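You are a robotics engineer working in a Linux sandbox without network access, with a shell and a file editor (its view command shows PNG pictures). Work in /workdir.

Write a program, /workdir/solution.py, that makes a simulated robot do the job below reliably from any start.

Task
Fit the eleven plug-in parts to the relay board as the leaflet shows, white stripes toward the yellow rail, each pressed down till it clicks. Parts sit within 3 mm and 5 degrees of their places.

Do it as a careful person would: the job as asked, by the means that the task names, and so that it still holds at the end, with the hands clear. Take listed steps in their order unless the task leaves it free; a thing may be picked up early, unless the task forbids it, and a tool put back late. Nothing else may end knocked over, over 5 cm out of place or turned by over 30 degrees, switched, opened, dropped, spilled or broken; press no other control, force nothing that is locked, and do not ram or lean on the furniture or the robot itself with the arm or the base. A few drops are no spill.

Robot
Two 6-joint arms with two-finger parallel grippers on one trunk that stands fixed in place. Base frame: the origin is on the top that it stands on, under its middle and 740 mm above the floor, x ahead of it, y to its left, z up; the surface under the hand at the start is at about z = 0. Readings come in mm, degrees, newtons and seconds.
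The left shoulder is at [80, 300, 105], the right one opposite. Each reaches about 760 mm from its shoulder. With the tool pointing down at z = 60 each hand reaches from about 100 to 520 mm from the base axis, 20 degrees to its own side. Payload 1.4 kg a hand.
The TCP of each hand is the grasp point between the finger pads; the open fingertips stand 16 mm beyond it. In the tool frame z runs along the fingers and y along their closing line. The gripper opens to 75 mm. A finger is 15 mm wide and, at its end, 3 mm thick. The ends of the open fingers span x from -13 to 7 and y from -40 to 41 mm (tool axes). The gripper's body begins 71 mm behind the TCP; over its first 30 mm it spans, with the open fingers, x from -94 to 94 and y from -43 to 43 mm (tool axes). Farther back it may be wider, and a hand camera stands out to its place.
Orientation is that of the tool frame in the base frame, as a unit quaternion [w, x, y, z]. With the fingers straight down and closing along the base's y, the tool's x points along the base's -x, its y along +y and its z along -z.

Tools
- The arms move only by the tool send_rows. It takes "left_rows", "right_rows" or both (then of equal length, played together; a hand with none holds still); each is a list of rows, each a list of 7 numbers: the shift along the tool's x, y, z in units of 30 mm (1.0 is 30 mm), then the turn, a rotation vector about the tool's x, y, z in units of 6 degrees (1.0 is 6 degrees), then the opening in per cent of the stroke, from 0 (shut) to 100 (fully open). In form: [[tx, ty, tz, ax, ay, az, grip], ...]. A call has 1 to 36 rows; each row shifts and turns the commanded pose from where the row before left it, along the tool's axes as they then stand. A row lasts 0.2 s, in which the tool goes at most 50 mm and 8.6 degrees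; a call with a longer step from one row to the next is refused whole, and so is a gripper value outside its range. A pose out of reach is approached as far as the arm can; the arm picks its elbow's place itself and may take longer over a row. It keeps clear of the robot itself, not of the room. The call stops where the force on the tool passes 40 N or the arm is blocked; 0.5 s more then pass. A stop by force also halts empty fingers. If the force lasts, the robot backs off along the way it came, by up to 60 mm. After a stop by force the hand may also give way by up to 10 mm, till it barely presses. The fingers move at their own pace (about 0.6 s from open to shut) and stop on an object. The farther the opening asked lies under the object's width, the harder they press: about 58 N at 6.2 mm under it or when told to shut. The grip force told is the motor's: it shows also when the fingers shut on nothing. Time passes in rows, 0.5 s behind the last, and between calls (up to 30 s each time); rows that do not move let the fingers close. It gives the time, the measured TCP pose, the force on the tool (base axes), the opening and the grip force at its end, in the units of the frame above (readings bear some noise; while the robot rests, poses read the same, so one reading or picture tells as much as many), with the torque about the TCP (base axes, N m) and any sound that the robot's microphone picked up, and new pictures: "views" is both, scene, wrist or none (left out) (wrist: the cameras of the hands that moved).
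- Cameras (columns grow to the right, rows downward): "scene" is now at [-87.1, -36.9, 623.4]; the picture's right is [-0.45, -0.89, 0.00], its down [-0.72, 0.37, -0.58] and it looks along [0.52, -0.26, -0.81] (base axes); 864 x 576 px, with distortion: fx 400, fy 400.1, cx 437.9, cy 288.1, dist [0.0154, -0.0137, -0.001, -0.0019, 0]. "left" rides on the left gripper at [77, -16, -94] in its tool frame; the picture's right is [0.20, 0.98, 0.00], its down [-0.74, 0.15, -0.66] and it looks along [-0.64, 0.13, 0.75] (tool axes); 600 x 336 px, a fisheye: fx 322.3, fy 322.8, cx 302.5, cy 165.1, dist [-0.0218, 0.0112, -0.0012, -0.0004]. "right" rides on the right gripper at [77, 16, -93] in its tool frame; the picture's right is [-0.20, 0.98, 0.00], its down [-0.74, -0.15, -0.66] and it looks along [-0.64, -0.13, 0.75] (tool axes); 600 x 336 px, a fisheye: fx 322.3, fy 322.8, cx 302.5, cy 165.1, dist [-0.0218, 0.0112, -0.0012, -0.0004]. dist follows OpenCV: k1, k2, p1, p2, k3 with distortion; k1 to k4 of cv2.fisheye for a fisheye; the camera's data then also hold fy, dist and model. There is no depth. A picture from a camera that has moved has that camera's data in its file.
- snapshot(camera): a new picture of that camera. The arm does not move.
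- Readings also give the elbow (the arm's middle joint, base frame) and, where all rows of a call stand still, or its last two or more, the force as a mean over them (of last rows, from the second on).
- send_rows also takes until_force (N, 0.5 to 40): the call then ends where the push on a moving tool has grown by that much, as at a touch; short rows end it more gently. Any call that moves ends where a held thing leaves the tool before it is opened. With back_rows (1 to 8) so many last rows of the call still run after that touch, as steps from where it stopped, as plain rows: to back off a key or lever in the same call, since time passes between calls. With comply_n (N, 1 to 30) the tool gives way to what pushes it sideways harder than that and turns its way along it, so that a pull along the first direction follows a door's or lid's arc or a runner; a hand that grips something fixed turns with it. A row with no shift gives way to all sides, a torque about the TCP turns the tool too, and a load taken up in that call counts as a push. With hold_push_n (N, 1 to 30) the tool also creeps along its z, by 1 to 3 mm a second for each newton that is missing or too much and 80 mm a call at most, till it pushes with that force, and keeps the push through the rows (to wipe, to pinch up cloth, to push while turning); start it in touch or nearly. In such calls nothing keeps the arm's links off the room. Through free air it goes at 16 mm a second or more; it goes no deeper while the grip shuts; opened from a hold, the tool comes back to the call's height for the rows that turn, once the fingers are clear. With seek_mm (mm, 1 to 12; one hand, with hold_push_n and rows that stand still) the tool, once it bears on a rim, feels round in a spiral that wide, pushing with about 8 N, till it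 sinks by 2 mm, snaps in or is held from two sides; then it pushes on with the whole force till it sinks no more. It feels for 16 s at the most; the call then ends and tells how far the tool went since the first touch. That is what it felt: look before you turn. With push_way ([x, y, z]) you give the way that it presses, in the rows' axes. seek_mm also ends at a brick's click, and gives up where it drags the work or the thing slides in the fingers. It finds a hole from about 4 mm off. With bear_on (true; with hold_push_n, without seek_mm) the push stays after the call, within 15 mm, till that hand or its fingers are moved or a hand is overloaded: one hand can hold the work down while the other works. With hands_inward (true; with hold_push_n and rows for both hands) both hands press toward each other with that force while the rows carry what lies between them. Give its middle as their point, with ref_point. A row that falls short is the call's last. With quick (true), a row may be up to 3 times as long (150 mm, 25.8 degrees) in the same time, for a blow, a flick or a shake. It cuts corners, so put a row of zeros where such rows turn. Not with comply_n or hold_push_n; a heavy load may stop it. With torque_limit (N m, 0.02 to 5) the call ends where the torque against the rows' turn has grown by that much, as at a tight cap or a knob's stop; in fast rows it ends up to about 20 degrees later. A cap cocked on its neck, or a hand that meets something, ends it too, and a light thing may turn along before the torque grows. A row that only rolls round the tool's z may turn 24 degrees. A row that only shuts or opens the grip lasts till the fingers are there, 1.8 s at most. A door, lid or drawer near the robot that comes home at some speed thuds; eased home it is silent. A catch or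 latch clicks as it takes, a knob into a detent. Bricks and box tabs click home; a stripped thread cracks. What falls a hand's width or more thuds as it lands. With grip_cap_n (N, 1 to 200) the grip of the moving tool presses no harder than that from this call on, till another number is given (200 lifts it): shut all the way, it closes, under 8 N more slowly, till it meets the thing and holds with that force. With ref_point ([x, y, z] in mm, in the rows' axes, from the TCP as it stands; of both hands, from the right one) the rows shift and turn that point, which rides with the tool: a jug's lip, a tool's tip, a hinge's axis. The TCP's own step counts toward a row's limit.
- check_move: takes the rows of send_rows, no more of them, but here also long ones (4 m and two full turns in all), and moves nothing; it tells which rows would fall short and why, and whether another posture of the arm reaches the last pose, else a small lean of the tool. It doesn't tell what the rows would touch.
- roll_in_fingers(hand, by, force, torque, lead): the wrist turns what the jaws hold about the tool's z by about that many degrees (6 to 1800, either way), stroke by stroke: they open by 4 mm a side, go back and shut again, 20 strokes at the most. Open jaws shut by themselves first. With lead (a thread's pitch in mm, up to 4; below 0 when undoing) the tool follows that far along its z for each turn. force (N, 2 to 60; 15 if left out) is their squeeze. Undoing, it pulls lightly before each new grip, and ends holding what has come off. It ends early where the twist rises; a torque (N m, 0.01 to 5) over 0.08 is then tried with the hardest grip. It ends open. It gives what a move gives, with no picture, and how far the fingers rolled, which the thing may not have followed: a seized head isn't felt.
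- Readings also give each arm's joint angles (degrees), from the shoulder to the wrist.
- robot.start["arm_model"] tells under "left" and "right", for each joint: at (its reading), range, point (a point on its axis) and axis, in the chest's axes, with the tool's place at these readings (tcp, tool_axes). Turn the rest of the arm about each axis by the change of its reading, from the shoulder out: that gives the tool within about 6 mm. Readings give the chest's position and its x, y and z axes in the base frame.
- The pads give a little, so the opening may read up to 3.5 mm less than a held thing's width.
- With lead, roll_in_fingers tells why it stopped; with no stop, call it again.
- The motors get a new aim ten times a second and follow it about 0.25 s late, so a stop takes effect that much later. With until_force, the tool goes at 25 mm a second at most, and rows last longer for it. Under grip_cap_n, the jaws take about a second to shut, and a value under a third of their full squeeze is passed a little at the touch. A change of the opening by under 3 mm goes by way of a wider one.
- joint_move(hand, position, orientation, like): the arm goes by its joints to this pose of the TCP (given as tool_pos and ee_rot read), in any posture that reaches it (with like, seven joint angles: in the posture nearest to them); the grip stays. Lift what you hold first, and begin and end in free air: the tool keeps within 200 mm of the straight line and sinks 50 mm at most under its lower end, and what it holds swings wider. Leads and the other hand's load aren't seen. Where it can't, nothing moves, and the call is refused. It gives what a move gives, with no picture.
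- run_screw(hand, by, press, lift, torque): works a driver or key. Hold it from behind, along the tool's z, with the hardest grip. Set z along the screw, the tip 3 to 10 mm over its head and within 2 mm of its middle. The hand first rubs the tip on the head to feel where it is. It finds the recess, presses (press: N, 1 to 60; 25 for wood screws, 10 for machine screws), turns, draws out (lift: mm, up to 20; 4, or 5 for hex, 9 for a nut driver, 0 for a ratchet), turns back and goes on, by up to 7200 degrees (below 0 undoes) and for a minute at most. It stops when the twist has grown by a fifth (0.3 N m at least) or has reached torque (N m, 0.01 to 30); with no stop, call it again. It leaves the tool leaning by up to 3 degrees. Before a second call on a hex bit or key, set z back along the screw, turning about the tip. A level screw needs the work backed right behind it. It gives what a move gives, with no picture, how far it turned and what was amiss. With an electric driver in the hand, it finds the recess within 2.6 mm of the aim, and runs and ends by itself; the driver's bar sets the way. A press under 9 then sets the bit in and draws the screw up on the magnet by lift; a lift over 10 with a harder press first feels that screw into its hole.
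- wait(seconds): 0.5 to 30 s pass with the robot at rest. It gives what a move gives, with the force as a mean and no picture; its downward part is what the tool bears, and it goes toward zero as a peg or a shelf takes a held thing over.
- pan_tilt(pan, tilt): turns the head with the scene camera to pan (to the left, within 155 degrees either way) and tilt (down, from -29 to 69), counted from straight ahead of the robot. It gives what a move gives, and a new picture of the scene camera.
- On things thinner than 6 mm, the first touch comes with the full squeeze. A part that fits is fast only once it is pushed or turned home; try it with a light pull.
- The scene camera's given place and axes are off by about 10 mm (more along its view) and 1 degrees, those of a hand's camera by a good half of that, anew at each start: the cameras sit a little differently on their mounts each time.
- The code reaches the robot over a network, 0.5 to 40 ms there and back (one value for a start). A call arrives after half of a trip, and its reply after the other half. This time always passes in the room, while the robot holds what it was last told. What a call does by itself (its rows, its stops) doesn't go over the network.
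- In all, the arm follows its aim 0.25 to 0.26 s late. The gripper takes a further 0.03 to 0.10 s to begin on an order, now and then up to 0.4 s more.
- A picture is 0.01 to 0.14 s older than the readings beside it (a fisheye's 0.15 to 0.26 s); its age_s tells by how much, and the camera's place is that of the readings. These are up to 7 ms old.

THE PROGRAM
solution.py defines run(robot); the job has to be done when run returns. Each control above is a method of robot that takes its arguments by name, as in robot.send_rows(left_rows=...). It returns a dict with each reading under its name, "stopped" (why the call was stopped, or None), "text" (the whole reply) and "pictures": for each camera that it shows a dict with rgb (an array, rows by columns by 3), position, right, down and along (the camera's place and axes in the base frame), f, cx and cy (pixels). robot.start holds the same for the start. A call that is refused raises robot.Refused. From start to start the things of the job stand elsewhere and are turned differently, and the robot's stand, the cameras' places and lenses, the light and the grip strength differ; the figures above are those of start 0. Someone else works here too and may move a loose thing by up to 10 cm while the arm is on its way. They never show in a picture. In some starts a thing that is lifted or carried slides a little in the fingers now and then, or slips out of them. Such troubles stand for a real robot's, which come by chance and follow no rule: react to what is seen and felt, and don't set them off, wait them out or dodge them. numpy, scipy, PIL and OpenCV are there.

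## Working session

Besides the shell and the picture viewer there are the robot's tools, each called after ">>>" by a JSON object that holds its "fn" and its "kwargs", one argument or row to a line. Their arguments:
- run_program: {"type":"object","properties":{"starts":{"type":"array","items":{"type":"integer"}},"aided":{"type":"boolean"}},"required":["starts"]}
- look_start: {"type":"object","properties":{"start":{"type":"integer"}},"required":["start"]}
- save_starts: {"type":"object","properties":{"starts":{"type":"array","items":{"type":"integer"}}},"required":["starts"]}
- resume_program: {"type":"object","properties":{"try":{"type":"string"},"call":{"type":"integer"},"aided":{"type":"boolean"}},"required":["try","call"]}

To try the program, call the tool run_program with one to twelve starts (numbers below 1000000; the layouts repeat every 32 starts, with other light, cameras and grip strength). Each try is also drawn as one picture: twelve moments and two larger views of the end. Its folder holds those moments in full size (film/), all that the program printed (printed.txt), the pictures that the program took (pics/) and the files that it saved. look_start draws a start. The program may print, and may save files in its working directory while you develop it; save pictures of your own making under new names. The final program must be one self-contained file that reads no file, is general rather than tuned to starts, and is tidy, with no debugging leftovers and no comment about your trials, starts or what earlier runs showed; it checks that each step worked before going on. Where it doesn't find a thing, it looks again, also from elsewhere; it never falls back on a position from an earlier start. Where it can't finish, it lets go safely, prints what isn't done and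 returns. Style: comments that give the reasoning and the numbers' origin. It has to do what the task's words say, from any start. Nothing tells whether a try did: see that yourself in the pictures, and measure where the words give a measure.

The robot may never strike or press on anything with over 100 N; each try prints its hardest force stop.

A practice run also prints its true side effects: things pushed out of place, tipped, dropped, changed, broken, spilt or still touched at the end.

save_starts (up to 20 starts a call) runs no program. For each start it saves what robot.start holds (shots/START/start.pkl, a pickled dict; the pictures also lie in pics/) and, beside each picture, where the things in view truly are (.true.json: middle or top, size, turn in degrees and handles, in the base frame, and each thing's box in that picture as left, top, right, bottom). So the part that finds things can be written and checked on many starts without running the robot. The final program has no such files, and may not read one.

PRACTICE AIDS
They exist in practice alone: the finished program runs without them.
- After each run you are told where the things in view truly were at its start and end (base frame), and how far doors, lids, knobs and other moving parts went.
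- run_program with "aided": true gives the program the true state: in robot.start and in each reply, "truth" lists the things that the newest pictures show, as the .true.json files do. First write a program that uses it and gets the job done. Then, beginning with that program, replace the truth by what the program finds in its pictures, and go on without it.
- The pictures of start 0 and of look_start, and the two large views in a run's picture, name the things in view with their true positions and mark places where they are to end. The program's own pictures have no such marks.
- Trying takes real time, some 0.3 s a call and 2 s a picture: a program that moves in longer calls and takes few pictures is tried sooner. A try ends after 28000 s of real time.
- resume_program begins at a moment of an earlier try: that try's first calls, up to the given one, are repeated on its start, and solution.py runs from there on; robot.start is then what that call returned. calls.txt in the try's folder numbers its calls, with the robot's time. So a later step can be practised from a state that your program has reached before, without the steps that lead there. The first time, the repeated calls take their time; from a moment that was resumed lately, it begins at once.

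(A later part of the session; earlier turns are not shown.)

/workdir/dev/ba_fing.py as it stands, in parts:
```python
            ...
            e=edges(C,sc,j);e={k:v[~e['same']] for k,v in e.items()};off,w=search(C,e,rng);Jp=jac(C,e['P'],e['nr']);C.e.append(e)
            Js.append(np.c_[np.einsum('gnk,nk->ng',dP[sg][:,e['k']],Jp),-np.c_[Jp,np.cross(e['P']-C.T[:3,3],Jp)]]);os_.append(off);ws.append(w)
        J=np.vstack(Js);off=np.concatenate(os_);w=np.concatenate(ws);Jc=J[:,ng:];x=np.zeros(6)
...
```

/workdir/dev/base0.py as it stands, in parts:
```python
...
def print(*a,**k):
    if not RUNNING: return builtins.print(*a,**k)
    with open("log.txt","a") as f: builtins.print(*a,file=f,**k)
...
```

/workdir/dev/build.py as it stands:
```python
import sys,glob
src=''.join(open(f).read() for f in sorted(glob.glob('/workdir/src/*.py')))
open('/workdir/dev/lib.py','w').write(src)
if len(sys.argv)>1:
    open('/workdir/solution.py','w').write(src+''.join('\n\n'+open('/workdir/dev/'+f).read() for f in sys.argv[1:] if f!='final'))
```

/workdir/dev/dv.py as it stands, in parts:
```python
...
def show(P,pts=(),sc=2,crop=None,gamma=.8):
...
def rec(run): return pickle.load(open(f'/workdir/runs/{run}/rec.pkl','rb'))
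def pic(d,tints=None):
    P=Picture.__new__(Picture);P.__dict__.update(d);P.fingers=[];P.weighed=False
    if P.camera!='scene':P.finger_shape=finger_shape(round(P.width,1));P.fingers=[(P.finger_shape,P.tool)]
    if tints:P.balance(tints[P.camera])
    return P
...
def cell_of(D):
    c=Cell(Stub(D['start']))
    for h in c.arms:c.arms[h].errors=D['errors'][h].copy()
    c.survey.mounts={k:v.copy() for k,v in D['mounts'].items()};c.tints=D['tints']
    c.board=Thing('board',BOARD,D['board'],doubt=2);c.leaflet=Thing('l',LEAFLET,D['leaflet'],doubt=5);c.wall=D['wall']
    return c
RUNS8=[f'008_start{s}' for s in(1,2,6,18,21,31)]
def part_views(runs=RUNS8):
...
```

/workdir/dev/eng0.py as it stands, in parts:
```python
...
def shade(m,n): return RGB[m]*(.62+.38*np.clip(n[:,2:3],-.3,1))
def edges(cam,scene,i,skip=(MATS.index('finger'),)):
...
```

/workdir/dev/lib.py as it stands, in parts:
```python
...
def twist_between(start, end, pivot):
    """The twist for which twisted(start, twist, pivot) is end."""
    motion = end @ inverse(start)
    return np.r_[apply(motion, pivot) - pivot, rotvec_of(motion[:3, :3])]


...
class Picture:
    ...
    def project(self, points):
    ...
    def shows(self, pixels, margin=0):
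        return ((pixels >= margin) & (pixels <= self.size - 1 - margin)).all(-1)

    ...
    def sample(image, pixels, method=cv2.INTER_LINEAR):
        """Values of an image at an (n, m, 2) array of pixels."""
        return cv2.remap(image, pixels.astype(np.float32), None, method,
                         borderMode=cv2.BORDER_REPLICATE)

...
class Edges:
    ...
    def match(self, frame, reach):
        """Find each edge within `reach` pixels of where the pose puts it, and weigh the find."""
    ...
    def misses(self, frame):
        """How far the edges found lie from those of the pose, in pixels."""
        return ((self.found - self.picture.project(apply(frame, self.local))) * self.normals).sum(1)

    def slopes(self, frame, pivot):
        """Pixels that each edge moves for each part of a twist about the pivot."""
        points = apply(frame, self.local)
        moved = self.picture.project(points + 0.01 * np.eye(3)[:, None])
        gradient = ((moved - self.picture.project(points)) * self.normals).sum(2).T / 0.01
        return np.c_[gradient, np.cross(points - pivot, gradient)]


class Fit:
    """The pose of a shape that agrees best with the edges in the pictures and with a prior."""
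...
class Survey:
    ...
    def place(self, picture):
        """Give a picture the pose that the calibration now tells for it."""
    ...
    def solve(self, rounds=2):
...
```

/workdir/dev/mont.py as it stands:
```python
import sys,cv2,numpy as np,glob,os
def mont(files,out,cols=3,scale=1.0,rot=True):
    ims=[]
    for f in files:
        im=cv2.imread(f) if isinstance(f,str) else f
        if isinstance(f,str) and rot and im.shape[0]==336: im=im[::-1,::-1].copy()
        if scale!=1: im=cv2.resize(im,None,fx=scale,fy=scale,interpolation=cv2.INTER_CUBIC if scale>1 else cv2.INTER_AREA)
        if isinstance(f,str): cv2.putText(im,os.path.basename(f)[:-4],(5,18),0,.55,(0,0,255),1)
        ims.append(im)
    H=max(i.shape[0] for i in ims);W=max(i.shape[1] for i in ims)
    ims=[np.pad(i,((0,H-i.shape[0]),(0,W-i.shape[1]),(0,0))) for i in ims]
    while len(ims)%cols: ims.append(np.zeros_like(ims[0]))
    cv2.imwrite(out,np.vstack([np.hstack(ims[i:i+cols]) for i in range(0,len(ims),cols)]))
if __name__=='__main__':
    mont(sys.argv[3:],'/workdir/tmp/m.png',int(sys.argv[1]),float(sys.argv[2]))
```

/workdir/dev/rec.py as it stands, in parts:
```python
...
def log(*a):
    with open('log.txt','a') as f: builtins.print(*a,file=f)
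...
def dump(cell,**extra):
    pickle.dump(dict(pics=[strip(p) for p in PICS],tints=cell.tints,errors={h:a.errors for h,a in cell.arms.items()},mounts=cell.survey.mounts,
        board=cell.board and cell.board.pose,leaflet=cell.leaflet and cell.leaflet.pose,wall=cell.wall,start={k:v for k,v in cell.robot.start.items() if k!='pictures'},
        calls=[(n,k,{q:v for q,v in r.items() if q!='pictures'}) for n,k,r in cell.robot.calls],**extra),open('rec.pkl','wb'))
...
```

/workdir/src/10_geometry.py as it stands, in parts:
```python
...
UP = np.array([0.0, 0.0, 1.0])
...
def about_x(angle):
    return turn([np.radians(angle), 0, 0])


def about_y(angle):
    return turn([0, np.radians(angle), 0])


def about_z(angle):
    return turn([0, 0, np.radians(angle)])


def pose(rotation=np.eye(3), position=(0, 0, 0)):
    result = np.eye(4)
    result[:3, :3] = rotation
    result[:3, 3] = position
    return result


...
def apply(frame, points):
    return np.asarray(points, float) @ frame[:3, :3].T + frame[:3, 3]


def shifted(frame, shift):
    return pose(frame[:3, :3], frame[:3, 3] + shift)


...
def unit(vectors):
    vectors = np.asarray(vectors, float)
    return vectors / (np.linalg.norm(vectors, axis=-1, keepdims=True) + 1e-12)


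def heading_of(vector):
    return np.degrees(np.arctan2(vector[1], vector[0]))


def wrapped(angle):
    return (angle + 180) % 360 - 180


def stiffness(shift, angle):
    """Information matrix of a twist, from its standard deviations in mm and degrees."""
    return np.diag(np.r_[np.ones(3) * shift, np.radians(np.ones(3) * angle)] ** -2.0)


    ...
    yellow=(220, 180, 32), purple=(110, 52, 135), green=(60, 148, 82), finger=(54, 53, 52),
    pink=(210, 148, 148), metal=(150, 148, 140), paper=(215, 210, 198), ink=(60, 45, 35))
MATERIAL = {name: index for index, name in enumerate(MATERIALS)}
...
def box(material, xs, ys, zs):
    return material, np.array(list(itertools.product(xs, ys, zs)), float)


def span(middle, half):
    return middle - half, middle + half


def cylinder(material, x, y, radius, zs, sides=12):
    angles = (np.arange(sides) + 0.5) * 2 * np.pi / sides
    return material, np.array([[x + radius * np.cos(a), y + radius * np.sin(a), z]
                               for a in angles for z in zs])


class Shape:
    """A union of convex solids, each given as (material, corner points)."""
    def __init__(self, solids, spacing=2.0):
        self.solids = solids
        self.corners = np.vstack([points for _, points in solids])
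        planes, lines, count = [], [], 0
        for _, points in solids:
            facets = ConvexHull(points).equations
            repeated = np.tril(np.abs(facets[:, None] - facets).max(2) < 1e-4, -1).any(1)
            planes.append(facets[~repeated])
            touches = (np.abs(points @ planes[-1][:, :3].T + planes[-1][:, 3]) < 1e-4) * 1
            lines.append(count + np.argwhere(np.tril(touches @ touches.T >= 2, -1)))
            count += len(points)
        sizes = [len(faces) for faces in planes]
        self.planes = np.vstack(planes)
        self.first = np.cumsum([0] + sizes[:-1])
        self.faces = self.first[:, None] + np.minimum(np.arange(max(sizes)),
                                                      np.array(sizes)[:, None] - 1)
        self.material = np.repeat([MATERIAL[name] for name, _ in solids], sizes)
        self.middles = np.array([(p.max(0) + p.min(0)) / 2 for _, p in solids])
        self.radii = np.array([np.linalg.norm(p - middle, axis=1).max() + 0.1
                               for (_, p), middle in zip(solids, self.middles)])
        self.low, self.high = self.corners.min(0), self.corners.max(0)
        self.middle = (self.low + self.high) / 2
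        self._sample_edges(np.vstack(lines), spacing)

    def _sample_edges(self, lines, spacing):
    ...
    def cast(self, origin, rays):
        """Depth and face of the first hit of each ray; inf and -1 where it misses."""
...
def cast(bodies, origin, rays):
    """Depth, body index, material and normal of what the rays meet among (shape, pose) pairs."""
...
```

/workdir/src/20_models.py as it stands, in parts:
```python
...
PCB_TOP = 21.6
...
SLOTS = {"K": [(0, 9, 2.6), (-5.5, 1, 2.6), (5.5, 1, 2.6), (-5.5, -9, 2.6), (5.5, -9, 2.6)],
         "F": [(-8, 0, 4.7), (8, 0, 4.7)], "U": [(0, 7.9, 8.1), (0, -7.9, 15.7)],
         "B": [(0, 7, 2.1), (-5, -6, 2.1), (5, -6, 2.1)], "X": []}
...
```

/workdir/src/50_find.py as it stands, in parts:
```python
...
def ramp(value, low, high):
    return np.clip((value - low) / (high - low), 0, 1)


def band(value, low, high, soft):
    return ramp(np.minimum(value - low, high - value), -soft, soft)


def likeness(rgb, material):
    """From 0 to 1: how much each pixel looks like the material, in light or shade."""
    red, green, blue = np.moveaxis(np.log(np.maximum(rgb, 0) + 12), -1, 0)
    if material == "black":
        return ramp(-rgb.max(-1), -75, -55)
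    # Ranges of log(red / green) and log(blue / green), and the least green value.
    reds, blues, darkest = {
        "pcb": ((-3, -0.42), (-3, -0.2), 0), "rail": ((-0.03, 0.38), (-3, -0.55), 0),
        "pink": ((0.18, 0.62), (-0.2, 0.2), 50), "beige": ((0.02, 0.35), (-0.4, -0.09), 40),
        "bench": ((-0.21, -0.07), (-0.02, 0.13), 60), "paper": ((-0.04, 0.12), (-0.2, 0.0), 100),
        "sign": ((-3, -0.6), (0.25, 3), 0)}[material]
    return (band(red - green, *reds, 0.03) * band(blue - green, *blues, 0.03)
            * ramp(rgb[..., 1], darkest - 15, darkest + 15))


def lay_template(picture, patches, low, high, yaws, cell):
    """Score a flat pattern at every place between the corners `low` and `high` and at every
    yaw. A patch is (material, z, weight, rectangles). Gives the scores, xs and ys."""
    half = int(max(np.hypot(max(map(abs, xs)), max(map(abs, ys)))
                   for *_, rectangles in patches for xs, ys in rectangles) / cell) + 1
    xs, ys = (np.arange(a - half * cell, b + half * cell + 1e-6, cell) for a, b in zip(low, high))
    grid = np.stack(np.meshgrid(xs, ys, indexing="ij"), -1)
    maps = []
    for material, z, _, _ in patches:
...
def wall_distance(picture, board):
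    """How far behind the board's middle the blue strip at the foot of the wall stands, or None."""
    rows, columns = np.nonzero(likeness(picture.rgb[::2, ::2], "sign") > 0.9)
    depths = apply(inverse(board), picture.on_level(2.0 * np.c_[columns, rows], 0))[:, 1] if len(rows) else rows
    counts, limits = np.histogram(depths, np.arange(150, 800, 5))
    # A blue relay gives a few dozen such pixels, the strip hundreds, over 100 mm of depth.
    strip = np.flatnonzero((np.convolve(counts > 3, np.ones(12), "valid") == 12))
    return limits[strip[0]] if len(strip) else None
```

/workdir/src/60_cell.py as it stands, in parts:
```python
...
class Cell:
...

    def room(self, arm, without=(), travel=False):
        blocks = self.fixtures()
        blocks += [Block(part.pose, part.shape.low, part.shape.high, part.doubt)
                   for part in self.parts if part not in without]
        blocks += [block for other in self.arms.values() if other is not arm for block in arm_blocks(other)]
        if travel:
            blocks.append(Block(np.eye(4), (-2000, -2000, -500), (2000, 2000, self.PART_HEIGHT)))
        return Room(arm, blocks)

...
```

View /workdir/tmp/m.png

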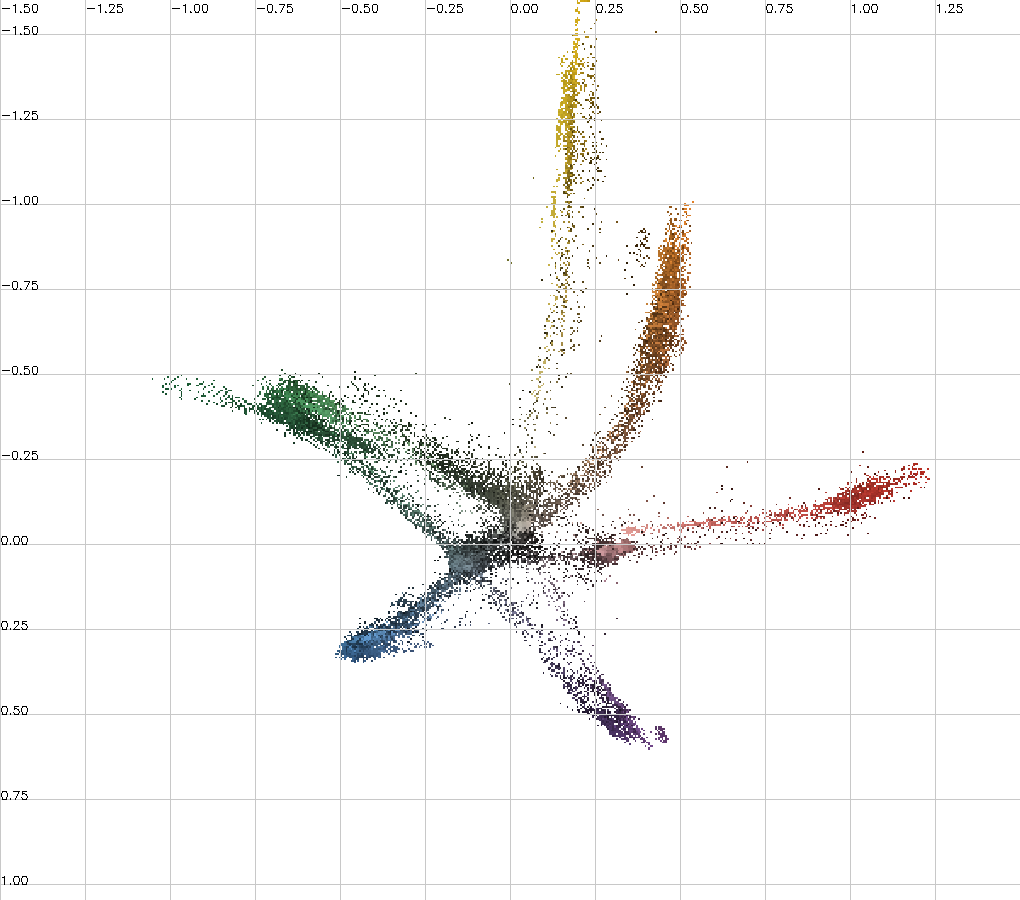

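```bash
cd /workdir; export OMP_NUM_THREADS=1; cat > src/22_parts.py <<'E'

# Part frame: origin under the middle of the pins' ends, z up, the white stripe toward -y.
G = dict(rx=10.5, ry=13.5, rz0=8, rz1=38, rsx=9, rs0=-12.5, rs1=-7.5, rb=2.0,
         fx=14.5, fy=4.5, fz0=8, fz1=26, fcx=15, fcy=5, fz2=28, fbx=8, fbw=4,
         ux=20, uy=12.5, uz0=6, uz1=24, usx=18.5, us0=-11.5, us1=-7, ulx=13, ul0=-4.5, ul1=10, uz2=26,
         bx=10.5, by=14, bz0=6, bz1=17, bz2=31, br=10, bc=3, bsx=9, bs0=-13, bs1=-8,
         tx=0, ty=7.5, tz0=10, tz1=26, tp0=-4.5, tp1=4.5, tpx=0, tr=1.5, tr1=7.5, tsx=-1, ts0=-6.5, ts1=-1.5,
         th=1.5, th0=13, th1=19, tc=3.5, tcr=1.5)


def stripe(half, ys, z):
    return box("white", span(0, half), ys, (z - 0.5, z + 0.1))


def relay_solids(colour, g=G):
    return ([box(colour, span(0, g["rx"]), span(0, g["ry"]), (g["rz0"], g["rz1"])), stripe(g["rsx"], (g["rs0"], g["rs1"]), g["rz1"])]
            + [box("metal", span(x, g["rb"]), span(y, 0.4), (0, 9)) for x, y, _ in SLOTS["K"]])


def fuse_solids(colour, g=G):
    return ([box(colour, span(0, g["fx"]), span(0, g["fy"]), (g["fz0"], g["fz1"])), box(colour, span(0, g["fcx"]), span(0, g["fcy"]), (g["fz1"], g["fz2"]))]
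            + [box("metal", span(x * g["fbx"], g["fbw"]), span(0, 0.4), (0, 9)) for x in (-1, 1)])


def processor_solids(g=G):
    return ([box("purple", span(0, g["ux"]), span(0, g["uy"]), (g["uz0"], g["uz1"])), stripe(g["usx"], (g["us0"], g["us1"]), g["uz1"]),
             box("metal", span(0, g["ulx"]), (g["ul0"], g["ul1"]), (g["uz1"] - 1, g["uz2"]))]
            + [box("pins", span(x, half - 0.6), span(y, 0.4), (0, 7)) for x, y, half in SLOTS["U"]])


def buzzer_solids(g=G):
    return ([box("black", span(0, g["bx"]), span(0, g["by"]), (g["bz0"], g["bz1"])), stripe(g["bsx"], (g["bs0"], g["bs1"]), g["bz1"]),
             cylinder("black", 0, g["bc"], g["br"], (g["bz1"] - 1, g["bz2"]), 20)]
            + [box("metal", span(x, 1.3), span(y, 0.4), (0, 7)) for x, y, _ in SLOTS["B"]])


def terminal_solids(ways, g=G):
    half = 2.5 * ways + g["tx"]
    solids = [box("green", span(0, half), span(0, g["ty"]), (g["tz0"], g["tz1"])), box("green", span(0, half + g["tpx"]), (g["tp0"], g["tp1"]), (0, g["tz0"])),
              box("green", span(0, g["tr"]), (g["tp1"], g["tr1"]), (0, g["tz0"])), stripe(half + g["tsx"], (g["ts0"], g["ts1"]), g["tz1"])]
    for x in 5 * np.arange(ways) - 2.5 * (ways - 1):
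        solids += [box("hole", span(x, g["th"]), (-g["ty"] - 0.1, -6), (g["th0"], g["th1"])),
                   cylinder("pins", x, g["tc"], g["tcr"], (g["tz1"] - 1, g["tz1"] + 0.1), 6)]
    return solids


def spread_directions(count):
    heights = 1 - (2 * np.arange(count) + 1) / count
    angles = np.arange(count) * np.pi * (3 - 5 ** 0.5)
    rings = np.sqrt(1 - heights ** 2)
    return np.c_[rings * np.cos(angles), rings * np.sin(angles), heights]


def axes_along(direction):
    """Some right-handed axes whose z is the given unit vector."""
    x = unit(np.cross([0.12, 0.99, 0.07], direction))
    return np.array([x, np.cross(direction, x), direction]).T


SIGHT_LINES = spread_directions(300)


class Kind:
    """A kind of part. A fuse has no stripe and fits either way round."""

    def __init__(self, name, colour, solids):
        self.name, self.colour, self.shape = name, colour, Shape(solids, 1.5)
        self.striped = any(material == "white" for material, _ in solids)

    @functools.cached_property
    def aspects(self):
        """Along each of SIGHT_LINES: 400 evenly spread points that show, taken from the part's
        middle, their materials, and the area that they cover together (mm2)."""
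        shape, distance = self.shape, 170
        spread = (np.arange(1, 801)[:, None] * [0.7548777, 0.5698403]) % 1
        points, materials, areas = [], [], []
        for line in SIGHT_LINES:
            axes, eye = axes_along(line), shape.middle - distance * line
            local = (shape.corners - eye) @ axes
            flat = local[:, :2] / local[:, 2:]
            rays = unit(np.c_[flat.min(0) + spread * np.ptp(flat, axis=0), np.ones(800)]) @ axes.T
            depth, face = shape.cast(eye, rays)
            hits = np.resize(np.flatnonzero(face >= 0), 400)
            points.append(eye + rays[hits] * depth[hits, None] - shape.middle)
            materials.append(shape.material[face[hits]])
            areas.append((face >= 0).mean() * np.ptp(flat, axis=0).prod() * distance ** 2)
        return np.array(points, np.float32), np.array(materials), np.array(areas)


KINDS = {kind.name: kind for kind in (
    Kind("buzzer", "black", buzzer_solids()), Kind("processor module", "purple", processor_solids()),
    *(Kind(f"{colour} fuse", colour, fuse_solids(colour)) for colour in ("red", "yellow")),
    *(Kind(f"{colour} relay", colour, relay_solids(colour)) for colour in ("blue", "orange")),
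    *(Kind(f"{ways}-way terminal block", "green", terminal_solids(ways)) for ways in (3, 4, 6)))}
# The leaflet's steps 2 to 5, in its order (step 1 shows the bare board).
STEPS = [{"BZ1": "buzzer", "U1": "processor module"},
         {"F1": "red fuse", "F2": "yellow fuse"},
         {"K1": "blue relay", "K2": "orange relay", "K3": "orange relay", "K4": "blue relay"},
         {"X1": "3-way terminal block", "X2": "6-way terminal block", "X3": "4-way terminal block"}]
E
python3 - <<'E'
p='/workdir/src/10_geometry.py';s=open(p).read()
s=s.replace('paper=(215, 210, 198), ink=(60, 45, 35))','paper=(215, 210, 198), pins=(120, 125, 110))')
open(p,'w').write(s)
p='/workdir/src/50_find.py';s=open(p).read()
a=s.index('def likeness');b=s.index('def lay_template')
s=s[:a]+'''# Ranges of log(red / green) and of log(blue / green), and the least green value.
TINTS = {"pcb": ((-3, -0.42), (-3, -0.2), 0), "rail": ((-0.03, 0.38), (-3, -0.55), 0),
         "pink": ((0.17, 0.5), (-0.08, 0.12), 35), "beige": ((0.02, 0.35), (-0.4, -0.09), 40),
         "bench": ((-0.22, -0.07), (-0.02, 0.14), 42), "paper": ((-0.04, 0.12), (-0.2, 0.0), 100),
         "sign": ((-3, -0.6), (0.25, 3), 0), "white": ((-0.12, 0.16), (-0.25, 0.03), 120),
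         "orange": ((0.3, 0.65), (-3, -0.35), 0), "yellow": ((0.0, 0.3), (-3, -0.55), 30),
         "red": ((0.6, 3), (-0.35, 0.1), 0), "purple": ((0.08, 0.7), (0.26, 3), 0),
         "blue": ((-0.7, -0.28), (0.16, 0.5), 25), "green": ((-3, -0.36), (-0.65, -0.19), 0),
         "black": ((-0.1, 0.16), (-0.16, 0.1), -20)}


def likeness(rgb, material):
    """From 0 to 1: how much each pixel looks like the material, in light or shade."""
    red, green, blue = np.moveaxis(np.log(np.maximum(rgb, 0) + 12), -1, 0)
    reds, blues, darkest = TINTS[material]
    bright = ramp(-rgb[..., 1], -85, -62) if material == "black" else ramp(rgb[..., 1] - darkest, -15, 15)
    return band(red - green, *reds, 0.03) * band(blue - green, *blues, 0.03) * bright


'''+s[b:]
open(p,'w').write(s)
E
cat > src/52_locate.py <<'E'

# ------------------------------------------------------------------- a part's full pose

# The ways in which a part can lie flat: on its pins, on its four sides, on its top.
LYING = np.array([np.eye(3), about_x(90), about_x(-90), about_y(90), about_y(-90), about_x(180)])


class Crop:
    """The piece of a picture round a point, as a camera aimed at that point would show it. It
    scores poses of a part by how well each pixel that the part would cover suits its material."""

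    HALF, PITCH = 80, 0.6      # pixels, and mm a pixel at the point's distance

    def __init__(self, picture, point, colour, bodies=()):
        self.picture, self.eye = picture, picture.eye
        self.distance = np.linalg.norm(point - self.eye)
        self.axes, self.focal = axes_along(unit(point - self.eye)), self.distance / self.PITCH
        steps = np.arange(-self.HALF, self.HALF + 1.0)
        self.rays = unit(np.stack(np.meshgrid(steps, steps, self.focal), -1)[:, :, 0]) @ self.axes.T
        pixels = picture.project(self.eye + self.rays)
        rgb = picture.sample(picture.rgb, pixels)
        own, bench, white, pink = (likeness(rgb, name) for name in (colour, "bench", "white", "pink"))
        # Nothing can be told where a known body is in front, or behind in the part's own colour.
        few = self.rays[::2, ::2]
        bodies = [*picture.fingers, *bodies]
        depth, body, material, _ = (a.reshape(*few.shape[:2], -1) for a in cast(bodies, self.eye, few.reshape(-1, 3)))
        alike = np.isin(material, [MATERIAL[name] for name in LOOKS_LIKE.get(colour, (colour,))])
        hidden = (depth < self.distance - 15) | ((body >= 0) & (body < len(picture.fingers)) & (depth < self.distance + 15))

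        def widened(mask):
            return cv2.dilate(cv2.resize(mask.astype(np.float32), own.shape), np.ones((5, 5)))

        alike, shown = widened(alike), picture.shows(pixels, 1)
        doubtful = np.maximum(widened(hidden) * (1 - own * (1 - alike)), 0)
        self.own = own * (1 - alike) * shown
        ground = np.maximum(bench, 0.7 * pink) * (1 - own)
        other = np.clip(1 - own - ground - white, 0, 1)
        maps = np.zeros((len(MATERIAL), *own.shape), np.float32)
        maps[MATERIAL[colour]] = self.own + 0.15 * own * alike - ground - 0.9 * white - 0.4 * other
        maps[MATERIAL["white"]] = 2.5 * white - 1.5 * own - ground - 0.2 * other
        maps[MATERIAL["metal"]] = 0.8 * (white + other) - 0.5 * own - 0.6 * ground
        maps[MATERIAL["pins"]] = 0.5 * (white + other) + 0.4 * own - 0.2 * ground
        maps[MATERIAL["hole"]] = 2.5 * ramp(-rgb[..., 1], -60, -40) * (1 - 0.6 * own) - 0.3 * own - ground - white
        maps *= shown * (1 - doubtful)
        maps[:, [0, -1]] = maps[:, :, [0, -1]] = -0.5
        self.maps, self.white = maps, white * (1 - doubtful) * shown

    def seeds(self):
        """Rays to the thickest patches of the part's colour, the most central first."""
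        thick = cv2.GaussianBlur(self.own, (0, 0), 8 / self.PITCH)
        rows, columns = np.nonzero((thick == cv2.dilate(thick, np.ones((21, 21)))) & (thick > 0.12))
        order = np.argsort(np.hypot(rows - self.HALF, columns - self.HALF))
        return self.rays[rows[order], columns[order]]

    def scores(self, kind, rotations, middles, count):
        """Scores of many poses, from `count` points of the nearest aspect; mm2 that suit."""
        points, materials, areas = kind.aspects
        offsets = middles - self.eye
        aspect = (np.einsum("nji,nj->ni", rotations, offsets) @ SIGHT_LINES.T).argmax(1)
        to_camera = (np.swapaxes(rotations, 1, 2) @ self.axes).astype(np.float32)
        local = points[aspect, :count] @ to_camera + (offsets @ self.axes).astype(np.float32)[:, None]
        pixels = (local[..., :2] * (self.focal / local[..., 2:]) + (self.HALF + 0.5)).astype(np.int32)
        np.clip(pixels, 0, 2 * self.HALF, out=pixels)
        values = self.maps[materials[aspect, :count], pixels[..., 1], pixels[..., 0]]
        return values.mean(1) * areas[aspect] * self.distance ** 2 / (offsets ** 2).sum(1)

    def score(self, kind, frame):
        """The exact score of one pose, the best that it could be, and the stripe's area seen."""
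        _, body, material, _ = cast([(kind.shape, frame)], self.eye, self.rays.reshape(-1, 3))
        covered = np.flatnonzero(body == 0)
        values = self.maps.reshape(len(MATERIAL), -1)[material[covered], covered]
        on_stripe = covered[material[covered] == MATERIAL["white"]]
        return np.array([values.sum(), np.count_nonzero(values), self.white.ravel()[on_stripe].sum()]) * self.PITCH ** 2


# What else in the models has a part's colour.
LOOKS_LIKE = {"black": ("black", "finger", "hole"), "green": ("green", "pcb", "header"),
              "yellow": ("yellow", "rail")}


def first_guesses(kind, crop, ray, ground):
    """All attitudes in steps of 15 degrees, each resting where the ray meets the part's middle."""
    spins = np.array([about_z(angle) for angle in range(0, 360, 15)])
    aimed = np.array([axes_along(line).T for line in SIGHT_LINES[::2]])
    flat = (spins[:, None] @ LYING).reshape(-1, 3, 3)
    rotations = np.vstack([flat, (axes_along(ray) @ spins[:, None] @ aimed).reshape(-1, 3, 3)])
    heights = -(rotations[:, 2] @ (kind.shape.hull - kind.shape.middle).T).min(1)
    level = ground(crop.eye + ray * (12 - crop.eye[2]) / min(ray[2], -0.1))
    reach = (heights + level - crop.eye[2]) / min(ray[2], -0.1)
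    return rotations, crop.eye + ray * reach[:, None]


def climb(rate, rotations, middles, stages, rng):
    """Keep the best poses and let each try random small changes. A stage is (poses kept, tries
    of each, points scored, spread in mm, spread in degrees)."""
    for keep, tries, count, shift, angle in stages:
        best = np.argsort(-rate(rotations, middles, count))
        if keep < 100:
            best = distinct(rotations, middles, best, keep)
        rotations, middles = rotations[best[:keep]], middles[best[:keep]]
        for _ in range(3):
            changes = rng.normal(size=(len(middles), tries, 6)) * rng.uniform(0.2, 1.3, (len(middles), tries, 1))
            changes[:, 0] = 0
            changes[:, 1::3, 3:] = 0
            changes[:, 2::3, 3:5] = 0
            turns = Rotation.from_rotvec(np.radians(angle) * changes[..., 3:].reshape(-1, 3)).as_matrix()
            tried = (turns @ np.repeat(rotations, tries, 0), (middles[:, None] + shift * changes[..., :3]).reshape(-1, 3))
            best = rate(*tried, count).reshape(-1, tries).argmax(1) + tries * np.arange(len(middles))
            rotations, middles = tried[0][best], tried[1][best]
    rates = rate(rotations, middles, 400)
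    best = distinct(rotations, middles, np.argsort(-rates), len(rates))
    return rotations[best], middles[best], rates[best]


def distinct(rotations, middles, order, most):
    """The first poses in this order that differ from all before them by 20 degrees or 6 mm."""
    kept = []
    while len(order) and len(kept) < most:
        kept.append(order[0])
        cosines = ((rotations[order] * rotations[kept[-1]]).sum((1, 2)) - 1) / 2
        order = order[(cosines < 0.94) | (np.linalg.norm(middles[order] - middles[kept[-1]], axis=1) > 6)]
    return np.array(kept)


def laid_flat(kind, frame, ground):
    """The nearest pose in which the part lies flat, if the given one is close to it."""
    up = frame[2, :3]
    lying = max(LYING, key=lambda rotation: rotation[2] @ up)
    axes = Rotation.align_vectors([UP], [frame[:3, :3] @ lying[2]])[0].as_matrix() @ frame[:3, :3]
    middle = apply(frame, kind.shape.middle)
    flat = pose(axes, middle - axes @ kind.shape.middle)
    corners = apply(flat, kind.shape.hull)
    feet = corners[corners[:, 2] < corners[:, 2].min() + 1]
    drop = ground(feet).min() - corners[:, 2].min()
    return shifted(flat, drop * UP) if lying[2] @ up > np.cos(np.radians(12)) and abs(drop) < 8 else None


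class Guess:
    """A pose of a part that has been fitted to the edges in some crops, and its merit."""

    def __init__(self, kind, frame, resting, crops, bodies):
        self.kind, self.resting = kind, resting
        prior = stiffness([4, 4, 1], [0.7, 0.7, 8]) if resting else stiffness(4, 6)
        self.fit = Fit([crop.picture for crop in crops], kind.shape, frame, prior, (5, 4, 3, 2, 2), bodies)
        self.pose, self.middle = self.fit.pose, apply(self.fit.pose, kind.shape.middle)
        area, most, self.stripe = sum(crop.score(kind, self.pose) for crop in crops)
        self.filled = area / max(most, 100)
        self.merit = (area + most * 0.3 * self.fit.share) / len(crops) * (1.02 if resting else 1)


def locate(kinds, pictures, point, bodies, ground):
    """Guesses, best first, at the part that the pictures show near a point. `ground` gives the
    height of what it may rest on; `bodies` are the known things around it."""
    crops = [Crop(picture, point, kinds[0].colour, bodies) for picture in pictures]
    lead = max(crops, key=lambda crop: crop.own.sum())
    rng, found = np.random.default_rng(0), []
    for kind in kinds:
        def rate(rotations, middles, count, kind=kind):
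            corners = (kind.shape.hull - kind.shape.middle) @ np.swapaxes(rotations, 1, 2) + middles[:, None]
            hovering = np.abs((corners[..., 2] - ground(corners)).min(1))
            suits = sum(crop.scores(kind, rotations, middles, count) for crop in crops) / len(crops)
            return suits - 6 * np.clip(hovering - 1.5, 0, 15)

        for ray in lead.seeds()[:1]:
            stages = [(400, 5, 64, 2.5, 5), (60, 10, 160, 1.5, 5), (14, 18, 400, 1.0, 3), (10, 18, 400, 0.5, 2)]
            found += [(merit, kind, pose(rotation, middle - rotation @ kind.shape.middle)) for rotation, middle, merit
                      in zip(*climb(rate, *first_guesses(kind, lead, ray, ground), stages, rng))]
    found.sort(key=lambda entry: -entry[0])
    guesses = []
    for merit, kind, frame in found[:6]:
        if merit > max(0.85 * found[0][0], 30):
            flat = laid_flat(kind, frame, ground)
            guesses.append(Guess(kind, frame, False, crops, bodies))
            if flat is not None:
                guesses.append(Guess(kind, flat, True, crops, bodies))
    return sorted(guesses, key=lambda guess: -guess.merit)
E
python3 - <<'E'
p='/workdir/src/10_geometry.py';s=open(p).read()
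s=s.replace("        self.middle = (self.low + self.high) / 2\n","        self.middle = (self.low + self.high) / 2\n        self.hull = self.corners[ConvexHull(self.corners).vertices]\n")
open(p,'w').write(s)
p='/workdir/src/60_cell.py';s=open(p).read()
s=s.replace('''    def room(self''','''    def bodies(self, without=()):
        return [thing.body for thing in (self.board, self.leaflet, *self.kitting, *self.parts)
                if thing not in without]

    def ground(self, points):
        """Height of the flat surface under each point: bench, kitting block, plate or PCB."""
        heights = np.zeros(np.shape(points)[:-1])
        slabs = [(self.board.pose, (147, 90), 4), (self.board.pose, (125, 88), PCB_TOP)]
        for frame, half, top in slabs + [(block.pose, (85, 70), 12) for block in self.kitting]:
            local = np.abs((points[..., :2] - frame[:2, 3]) @ frame[:2, :2])
            heights = np.where((local[..., 0] < half[0]) & (local[..., 1] < half[1]), top, heights)
        return heights

    def room(self''')
open(p,'w').write(s)
E
python3 dev/build.py; cat >> dev/dv.py <<'E'
NAME={'plug-in buzzer':'buzzer','three-way terminal block':'3-way terminal block','four-way terminal block':'4-way terminal block','six-way terminal block':'6-way terminal block'}
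def kind_of(t):return KINDS[NAME.get(t['name'],t['name'])]
def kinds_like(k):return [q for q in KINDS.values() if q.colour==k.colour]
def wire(P,k,T):
    S=k.shape;pts=apply(T,S.edge_points);d=np.linalg.norm(pts-P.eye,axis=1)
    return P.project(pts[cast([(S,T)],P.eye,unit(pts-P.eye))[0]>d-.5])
E
cat > tmp/a.py <<'E'
import sys;sys.path.insert(0,'/workdir/dev')
from dv import *
out=[];ims=[]
for run in RUNS8[:int(sys.argv[1])]:
    D=rec(run);c=cell_of(D);V=part_views([run]);groups={}
    for P in V:c.survey.place(P);groups.setdefault(tuple(P.c),[]).append(P)
    for key,W in groups.items():
        t=W[0].t;k=kind_of(t);t0=time.time()
        G_=locate(kinds_like(k),W[:2],W[0].c,c.bodies(),c.ground)
        if not G_:print(run,t['name'],'none');continue
        g=G_[0];print(run[4:],t['name'][:10],'|',g.kind.name[:8],g.middle-W[0].c,'yaw %.0f'%wrapped(heading_of(g.pose[:,0])-t['yaw']),'tilt %.0f/%.0f'%(np.degrees(np.arccos(g.pose[2,2])),t['tilt']),g.resting,'fill %.2f sh %.2f'%(g.filled,g.fit.share),[int(x.merit) for x in G_[:4]],'%.1fs'%(time.time()-t0))
        out.append((run,[P.i for P in W],g.kind.name,g.pose,g.resting,t))
        ims+=[show(P,[wire(P,g.kind,g.pose)],2.6,(P.project(g.middle),52),.7) for P in W[:1]]
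pickle.dump(out,open('tmp/parts.pkl','wb'));mont(ims[:24],'tmp/m.png',6)
E
python3 tmp/a.py 2
```

```text
start1 orange rel | orange r [  0.03 -16.73  -5.79] yaw -1 tilt 2/0 True fill 0.86 sh 0.61 [1008, 993] 0.5s
start1 orange rel | orange r [  8.07 -10.73  -1.91] yaw -2 tilt 1/0 True fill 0.80 sh 0.68 [1029, 1016] 0.3s
start1 red fuse | red fuse [ 0.94 -5.73  0.86] yaw 179 tilt 90/88 True fill 0.79 sh 0.63 [710, 710, 695, 694] 0.7s
start1 plug-in bu | buzzer [  0.96 -14.8   -3.79] yaw -1 tilt 1/0 True fill 0.87 sh 0.67 [790, 789] 0.8s
start1 four-way t | 4-way te [  5.3  -15.19  -3.4 ] yaw 1 tilt 1/0 True fill 0.84 sh 0.64 [528, 526] 1.7s
start1 blue relay | blue rel [-2.08 -9.37 -1.62] yaw -3 tilt 66/65 False fill 0.81 sh 0.48 [1096, 1092, 886, 845] 0.8s
start1 blue relay | blue rel [-13.76 -12.57  -3.82] yaw -1 tilt 1/0 True fill 0.89 sh 0.50 [1136, 1108] 0.3s
start1 yellow fus | yellow f [-11.77  -5.49  -0.76] yaw 179 tilt 90/88 True fill 0.83 sh 0.43 [669, 668, 657, 657] 0.7s
start1 processor  | processo [-10.76 -10.59  -3.53] yaw -2 tilt 20/20 False fill 0.73 sh 0.45 [948, 767, 715, 684] 0.8s
start1 three-way  | 3-way te [-10.04 -15.47   1.07] yaw 178 tilt 180/0 True fill 0.42 sh 0.40 [254, 250, 248, 242] 0.9s
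start1 six-way te | 6-way te [-15.93  -7.98  -0.59] yaw -2 tilt 1/0 True fill 0.66 sh 0.60 [721, 715] 0.7s
start2 red fuse | red fuse [10.8  -5.35 -0.1 ] yaw -1 tilt 91/89 True fill 0.80 sh 0.56 [620, 618, 607, 602] 0.7s
start2 plug-in bu | buzzer [12.48 -3.36 -0.09] yaw -1 tilt 1/0 True fill 0.91 sh 0.67 [860, 846, 841] 0.4s
start2 four-way t | 4-way te [13.5  -3.93 -3.71] yaw 1 tilt 0/0 True fill 0.81 sh 0.60 [425, 418, 335, 332] 0.8s
start2 blue relay | blue rel [ 9.32 -1.87  0.08] yaw -2 tilt 0/0 True fill 0.89 sh 0.40 [1072, 1040] 0.3s
start2 orange rel | orange r [16.72  5.14  4.24] yaw 154 tilt 137/0 False fill 0.44 sh 0.12 [564, 554, 540, 538] 0.6s
start2 orange rel | orange r [12.44  3.57  3.36] yaw -0 tilt 1/0 True fill 0.75 sh 0.62 [1155, 1143] 0.3s
start2 blue relay | blue rel [11.4  -7.41 -1.51] yaw -2 tilt 0/0 True fill 0.88 sh 0.57 [1123, 1103, 824] 0.4s
start2 yellow fus | yellow f [ 7.55 -4.29 -1.37] yaw 178 tilt 90/88 True fill 0.88 sh 0.56 [741, 741, 728, 726] 0.5s
start2 processor  | processo [ 6.53 -5.35 -2.15] yaw -0 tilt 1/0 True fill 0.76 sh 0.52 [1121, 1095] 0.3s
start2 three-way  | 3-way te [ 7.99 -7.55 -3.93] yaw -1 tilt 9/11 False fill 0.78 sh 0.58 [410, 410, 354, 353] 0.9s
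start2 six-way te | 6-way te [  5.99 -11.32  -4.94] yaw -1 tilt 1/0 True fill 0.86 sh 0.67 [791, 778] 0.6s
```

```bash
cd /workdir; export OMP_NUM_THREADS=1; python3 tmp/a.py 6 | tail -n +23 | awk '{print}' | cut -c6-150; cat > dev/ba_parts.py <<'E'
import sys;sys.path.insert(0,'/workdir/dev')
from dv import *
def solids(name,g):
    c=KINDS[name].colour
    if 'relay' in name:return relay_solids(c,g)
    if 'fuse' in name:return fuse_solids(c,g)
    if 'proc' in name:return processor_solids(g)
    if 'buzz' in name:return buzzer_solids(g)
    return terminal_solids(int(name[0]),g)
items=[];cells={}
for run,idx,name,T,resting,t in pickle.load(open('tmp/parts.pkl','rb')):
    if name!=kind_of(t).name or abs(np.degrees(np.arccos(T[2,2]))-t['tilt'])>6:continue
    if run not in cells:D=rec(run);cells[run]=(D,cell_of(D))
    D,c=cells[run]
    for i in idx:
        P=pic(D['pics'][i],D['tints']);c.survey.place(P);f=Fit([P],KINDS[name].shape,T,stiffness(3,1.5),(8,5,4,3,2,2),c.bodies())
        if f.share>.4:items.append([P,name,f.pose,T,c])
print(len(items))
g=dict(G);keys=list(g);fixed=dict(rz1=38,fz2=28,uz2=26,bz2=31,tz1=26,fcx=15,ry=13.5,ux=20,by=14,tx=0)
for it in range(5):
    S={n:Shape(solids(n,g),1.5) for n in KINDS};dP={}
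    for n,s in S.items():
        def pts(g):
            C=np.vstack([p for _,p in solids(n,g)]);return C[s.edge_ends[:,0]]*(1-s.edge_share)+C[s.edge_ends[:,1]]*s.edge_share
        dP[n]=np.array([pts({**g,k:g[k]+1})-s.edge_points for k in keys])
    A=np.eye(len(keys))*2.;b=np.zeros(len(keys));sh=[]
    for item in items:
        P,n,T,T0,c=item;pr=stiffness(3,1);f=Fit([P],S[n],T,pr,(3,3,2) if it<3 else (2,2),c.bodies(),expected=T0);item[2]=T=f.pose;e=f.edges[0];sh.append(f.share)
        e.match(T,4 if it<2 else 2.5);m=e.misses(T);J=e.slopes(T,f.pivot);Jg=np.einsum('gnk,nk->ng',dP[n][:,e.index],J[:,:3]@T[:3,:3])
        w=e.weight/(1+(m/(2.5 if it<2 else 1))**2)**2*np.where(e.crease,.3,1)
        Hpp=J.T@(J*w[:,None])+pr;Hgp=Jg.T@(J*w[:,None]);bp=J.T@(w*m)+pr@twist_between(T,T0,f.pivot)
        A+=Jg.T@(Jg*w[:,None])-Hgp@np.linalg.solve(Hpp,Hgp.T);b+=Jg.T@(w*m)-Hgp@np.linalg.solve(Hpp,bp)
    for k,v in fixed.items():j=keys.index(k);A[j,j]+=1e5;b[j]+=1e5*(v-g[k])
    x=np.linalg.solve(A,b)
    for k,v in zip(keys,x):g[k]+=v
    print(it,np.mean(sh),np.abs(x).max())
sd=np.sqrt(np.diag(np.linalg.inv(A)));print(', '.join('%s=%.2f%s'%(k,g[k],'?' if s>.25 else '') for k,s in zip(keys,sd)))
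ims=[]
for key,n in(('relay',4),('fuse',3),('proc',3),('buzz',4),('term',6)):
    W=sorted([i for i in items if key in i[1]],key=lambda i:np.linalg.norm(i[0].eye-i[2][:3,3])+(0 if i[2][2,2]<.5 else 15)+np.random.uniform(0,15))
    for P,nm,T,_,_ in W[:n]:
        class K:shape=S[nm]
        ims.append(show(P,[wire(P,K,T)],3.4,(P.project(apply(T,K.shape.middle)),48),.7))
mont(ims,'tmp/m.png',5)
E
python3 dev/ba_parts.py
```

```text
6 orange rel | orange r [-7.11  0.74 -0.62] yaw 1 tilt 1/0 True fill 0.85 sh 0.67 [1041, 1022] 0.2s
6 red fuse | red fuse [-5.53 -0.43  0.69] yaw -180 tilt 88/94 False fill 0.73 sh 0.51 [664, 661, 660, 633] 0.3s
6 plug-in bu | buzzer [-6.74 -0.43 -2.89] yaw -2 tilt 119/118 False fill 0.76 sh 0.56 [687, 591, 587, 560] 0.4s
6 four-way t | 4-way te [-6.95 -1.06 -2.68] yaw -0 tilt 1/0 True fill 0.83 sh 0.48 [554, 540, 471, 467] 0.5s
6 blue relay | blue rel [-3.2   2.6   2.01] yaw -1 tilt 1/0 True fill 0.81 sh 0.46 [1097, 1078] 0.2s
6 orange rel | orange r [-5.02  1.32  0.47] yaw 1 tilt 2/0 False fill 0.74 sh 0.60 [1019, 1017, 989, 981] 0.3s
6 blue relay | blue rel [-5.48  0.8  -3.31] yaw -137 tilt 91/90 True fill 0.80 sh 0.47 [1071, 1045, 937, 929] 0.4s
6 yellow fus | yellow f [-4.03 -1.5  -4.46] yaw -179 tilt 90/88 True fill 0.85 sh 0.54 [633, 632, 624, 624] 0.4s
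6 processor  | processo [-7.53 -0.66 -3.31] yaw 1 tilt 0/0 True fill 0.76 sh 0.43 [1117, 1078] 0.2s
6 three-way  | 3-way te [-4.12  0.73 -2.61] yaw -0 tilt 0/0 True fill 0.72 sh 0.53 [382, 382, 349, 341] 0.6s
6 six-way te | 6-way te [-5.44  0.79 -1.52] yaw 1 tilt 1/0 True fill 0.89 sh 0.61 [895, 881] 0.5s
18 orange rel | orange r [-5.3 12.3 -1.2] yaw 2 tilt 0/0 True fill 0.89 sh 0.52 [1244, 1225] 0.2s
18 red fuse | red fuse [-7.8   6.33  2.05] yaw 3 tilt 90/88 True fill 0.54 sh 0.51 [508, 497, 495, 495] 0.3s
18 plug-in bu | buzzer [-5.35  3.1   5.5 ] yaw -0 tilt 42/39 False fill 0.72 sh 0.25 [690, 679, 653, 652] 0.5s
18 blue relay | blue rel [ 4.78  7.3  -0.1 ] yaw 3 tilt 0/0 True fill 0.88 sh 0.61 [1065, 1048] 0.2s
18 orange rel | orange r [ 0.23  8.77 -0.28] yaw 4 tilt 2/0 False fill 0.87 sh 0.45 [1164, 916] 0.3s
18 blue relay | blue rel [ 8.24  7.92 -0.81] yaw -178 tilt 68/0 False fill 0.84 sh 0.35 [846] 0.2s
18 yellow fus | yellow f [-0.79 17.52 -6.65] yaw 2 tilt 94/88 False fill 0.73 sh 0.49 [613, 611, 601, 537] 0.6s
18 processor  | processo [-3.71 38.99  1.57] yaw -19 tilt 9/0 False fill 0.45 sh 0.16 [603, 520, 466] 0.4s
18 three-way  | 3-way te [12.73 17.46 -2.73] yaw 2 tilt 0/0 True fill 0.79 sh 0.64 [462, 457] 0.6s
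18 six-way te | 6-way te [ 7.74 26.04 -5.06] yaw 2 tilt 1/0 True fill 0.82 sh 0.70 [840, 829] 0.7s
18 four-way t | 4-way te [-0.98  4.15  1.16] yaw 2 tilt 86/90 False fill 0.72 sh 0.58 [575, 567, 546, 536] 0.9s
21 blue relay | blue rel [-7.36 10.81  2.6 ] yaw -2 tilt 9/0 False fill 0.58 sh 0.21 [714, 685, 636, 620] 0.4s
21 orange rel | orange r [-15.38   8.4    2.54] yaw 1 tilt 0/0 True fill 0.66 sh 0.41 [921, 883] 0.3s
21 orange rel | orange r [-6.48 12.45  4.44] yaw 3 tilt 6/0 False fill 0.84 sh 0.41 [1145, 950, 818] 0.4s
21 plug-in bu | buzzer [-12.01   9.17   0.41] yaw -4 tilt 13/0 False fill 0.66 sh 0.41 [704, 681, 639, 600] 0.6s
21 blue relay | blue rel [ 2.19  9.96 -1.39] yaw 2 tilt 10/0 False fill 0.70 sh 0.23 [833] 0.2s
21 red fuse | red fuse [-3.63  8.68  0.38] yaw -178 tilt 87/86 False fill 0.17 sh 0.37 [210, 179, 144, 129] 0.4s
21 yellow fus | yellow f [ 2.56 13.53 -4.45] yaw 1 tilt 91/88 True fill 0.80 sh 0.60 [707, 707, 706, 698] 0.4s
21 processor  | processo [ 0.74 11.89 -4.13] yaw 2 tilt 0/0 True fill 0.79 sh 0.48 [1109, 1065, 640, 634] 0.8s
21 three-way  | 3-way te [ 2.18  9.21 -2.87] yaw -1 tilt 0/0 True fill 0.72 sh 0.51 [391, 381] 0.8s
21 six-way te | 6-way te [ 1.59 12.32 -3.08] yaw -1 tilt 90/90 True fill 0.88 sh 0.29 [811, 809, 795, 792] 1.3s
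21 four-way t | 4-way te [0.98 8.75 2.55] yaw 2 tilt 4/0 False fill 0.71 sh 0.41 [458, 455, 437, 389] 1.1s
31 blue relay | blue rel [ 1.79 -4.52  0.61] yaw -1 tilt 0/0 True fill 0.68 sh 0.48 [837, 824] 0.4s
31 plug-in bu | buzzer [ 3.62 -1.66  3.5 ] yaw -0 tilt 0/0 True fill 0.80 sh 0.48 [800, 783, 781, 711] 0.6s
31 orange rel | orange r [-3.86 -5.    0.07] yaw 0 tilt 1/0 True fill 0.85 sh 0.57 [1050, 1029] 0.4s
31 orange rel | orange r [ 1.39 -5.2  -1.03] yaw -3 tilt 0/0 True fill 0.90 sh 0.64 [1168, 1142] 0.2s
31 blue relay | blue rel [ -3.24 -11.9   -1.18] yaw -2 tilt 2/0 False fill 0.74 sh 0.40 [939] 0.2s
31 red fuse | red fuse [-2.62 -3.77 -0.75] yaw 180 tilt 91/88 True fill 0.71 sh 0.31 [588, 586, 554, 551] 0.3s
31 yellow fus | yellow f [ -2.09 -12.49  -1.11] yaw 179 tilt 123/123 False fill 0.87 sh 0.43 [700, 698, 686, 678] 0.5s
31 processor  | processo [ -4.11 -15.36  -1.08] yaw -1 tilt 1/0 True fill 0.74 sh 0.49 [1129, 1102] 0.3s
31 three-way  | 3-way te [ -6.34 -11.87   1.04] yaw -2 tilt 3/0 False fill 0.71 sh 0.57 [387, 379] 0.5s
31 six-way te | 6-way te [ -3.21 -14.45  -0.76] yaw -1 tilt 91/90 True fill 0.85 sh 0.53 [825, 809, 808, 719] 0.8s
31 four-way t | 4-way te [ 2.41 -6.09 -1.47] yaw -1 tilt 3/0 False fill 0.78 sh 0.65 [572, 571, 455, 449] 0.7s
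216
0 0.6376807803039595 1.4030984825562982
1 0.7114059692663501 0.46493083982642863
2 0.7229323523018185 0.16931921184390847
3 0.723392037096289 0.18121246455138731
4 0.7224071269211515 0.44567765773475115
rx=10.24, ry=13.50, rz0=6.19, rz1=38.00, rsx=9.12, rs0=-12.23, rs1=-6.96, rb=2.02, fx=14.38, fy=3.85, fz0=6.31, fz1=24.57, fcx=15.00, fcy=4.68, fz2=28.00, fbx=8.03, fbw=4.07, ux=20.00, uy=12.10, uz0=6.75, uz1=23.42, usx=18.08, us0=-12.08, us1=-7.37, ulx=11.71, ul0=-5.43, ul1=9.51, uz2=26.00, bx=10.21, by=14.00, bz0=7.01, bz1=18.35, bz2=31.00, br=9.86, bc=3.20, bsx=9.15, bs0=-12.93, bs1=-8.08, tx=-0.00, ty=7.10, tz0=9.88, tz1=26.00, tp0=-3.42, tp1=5.04, tpx=-0.06, tr=1.09, tr1=6.75, tsx=-0.61, ts0=-6.83, ts1=-2.55, th=1.46, th0=12.51, th1=18.53, tc=2.83, tcr=1.98
```

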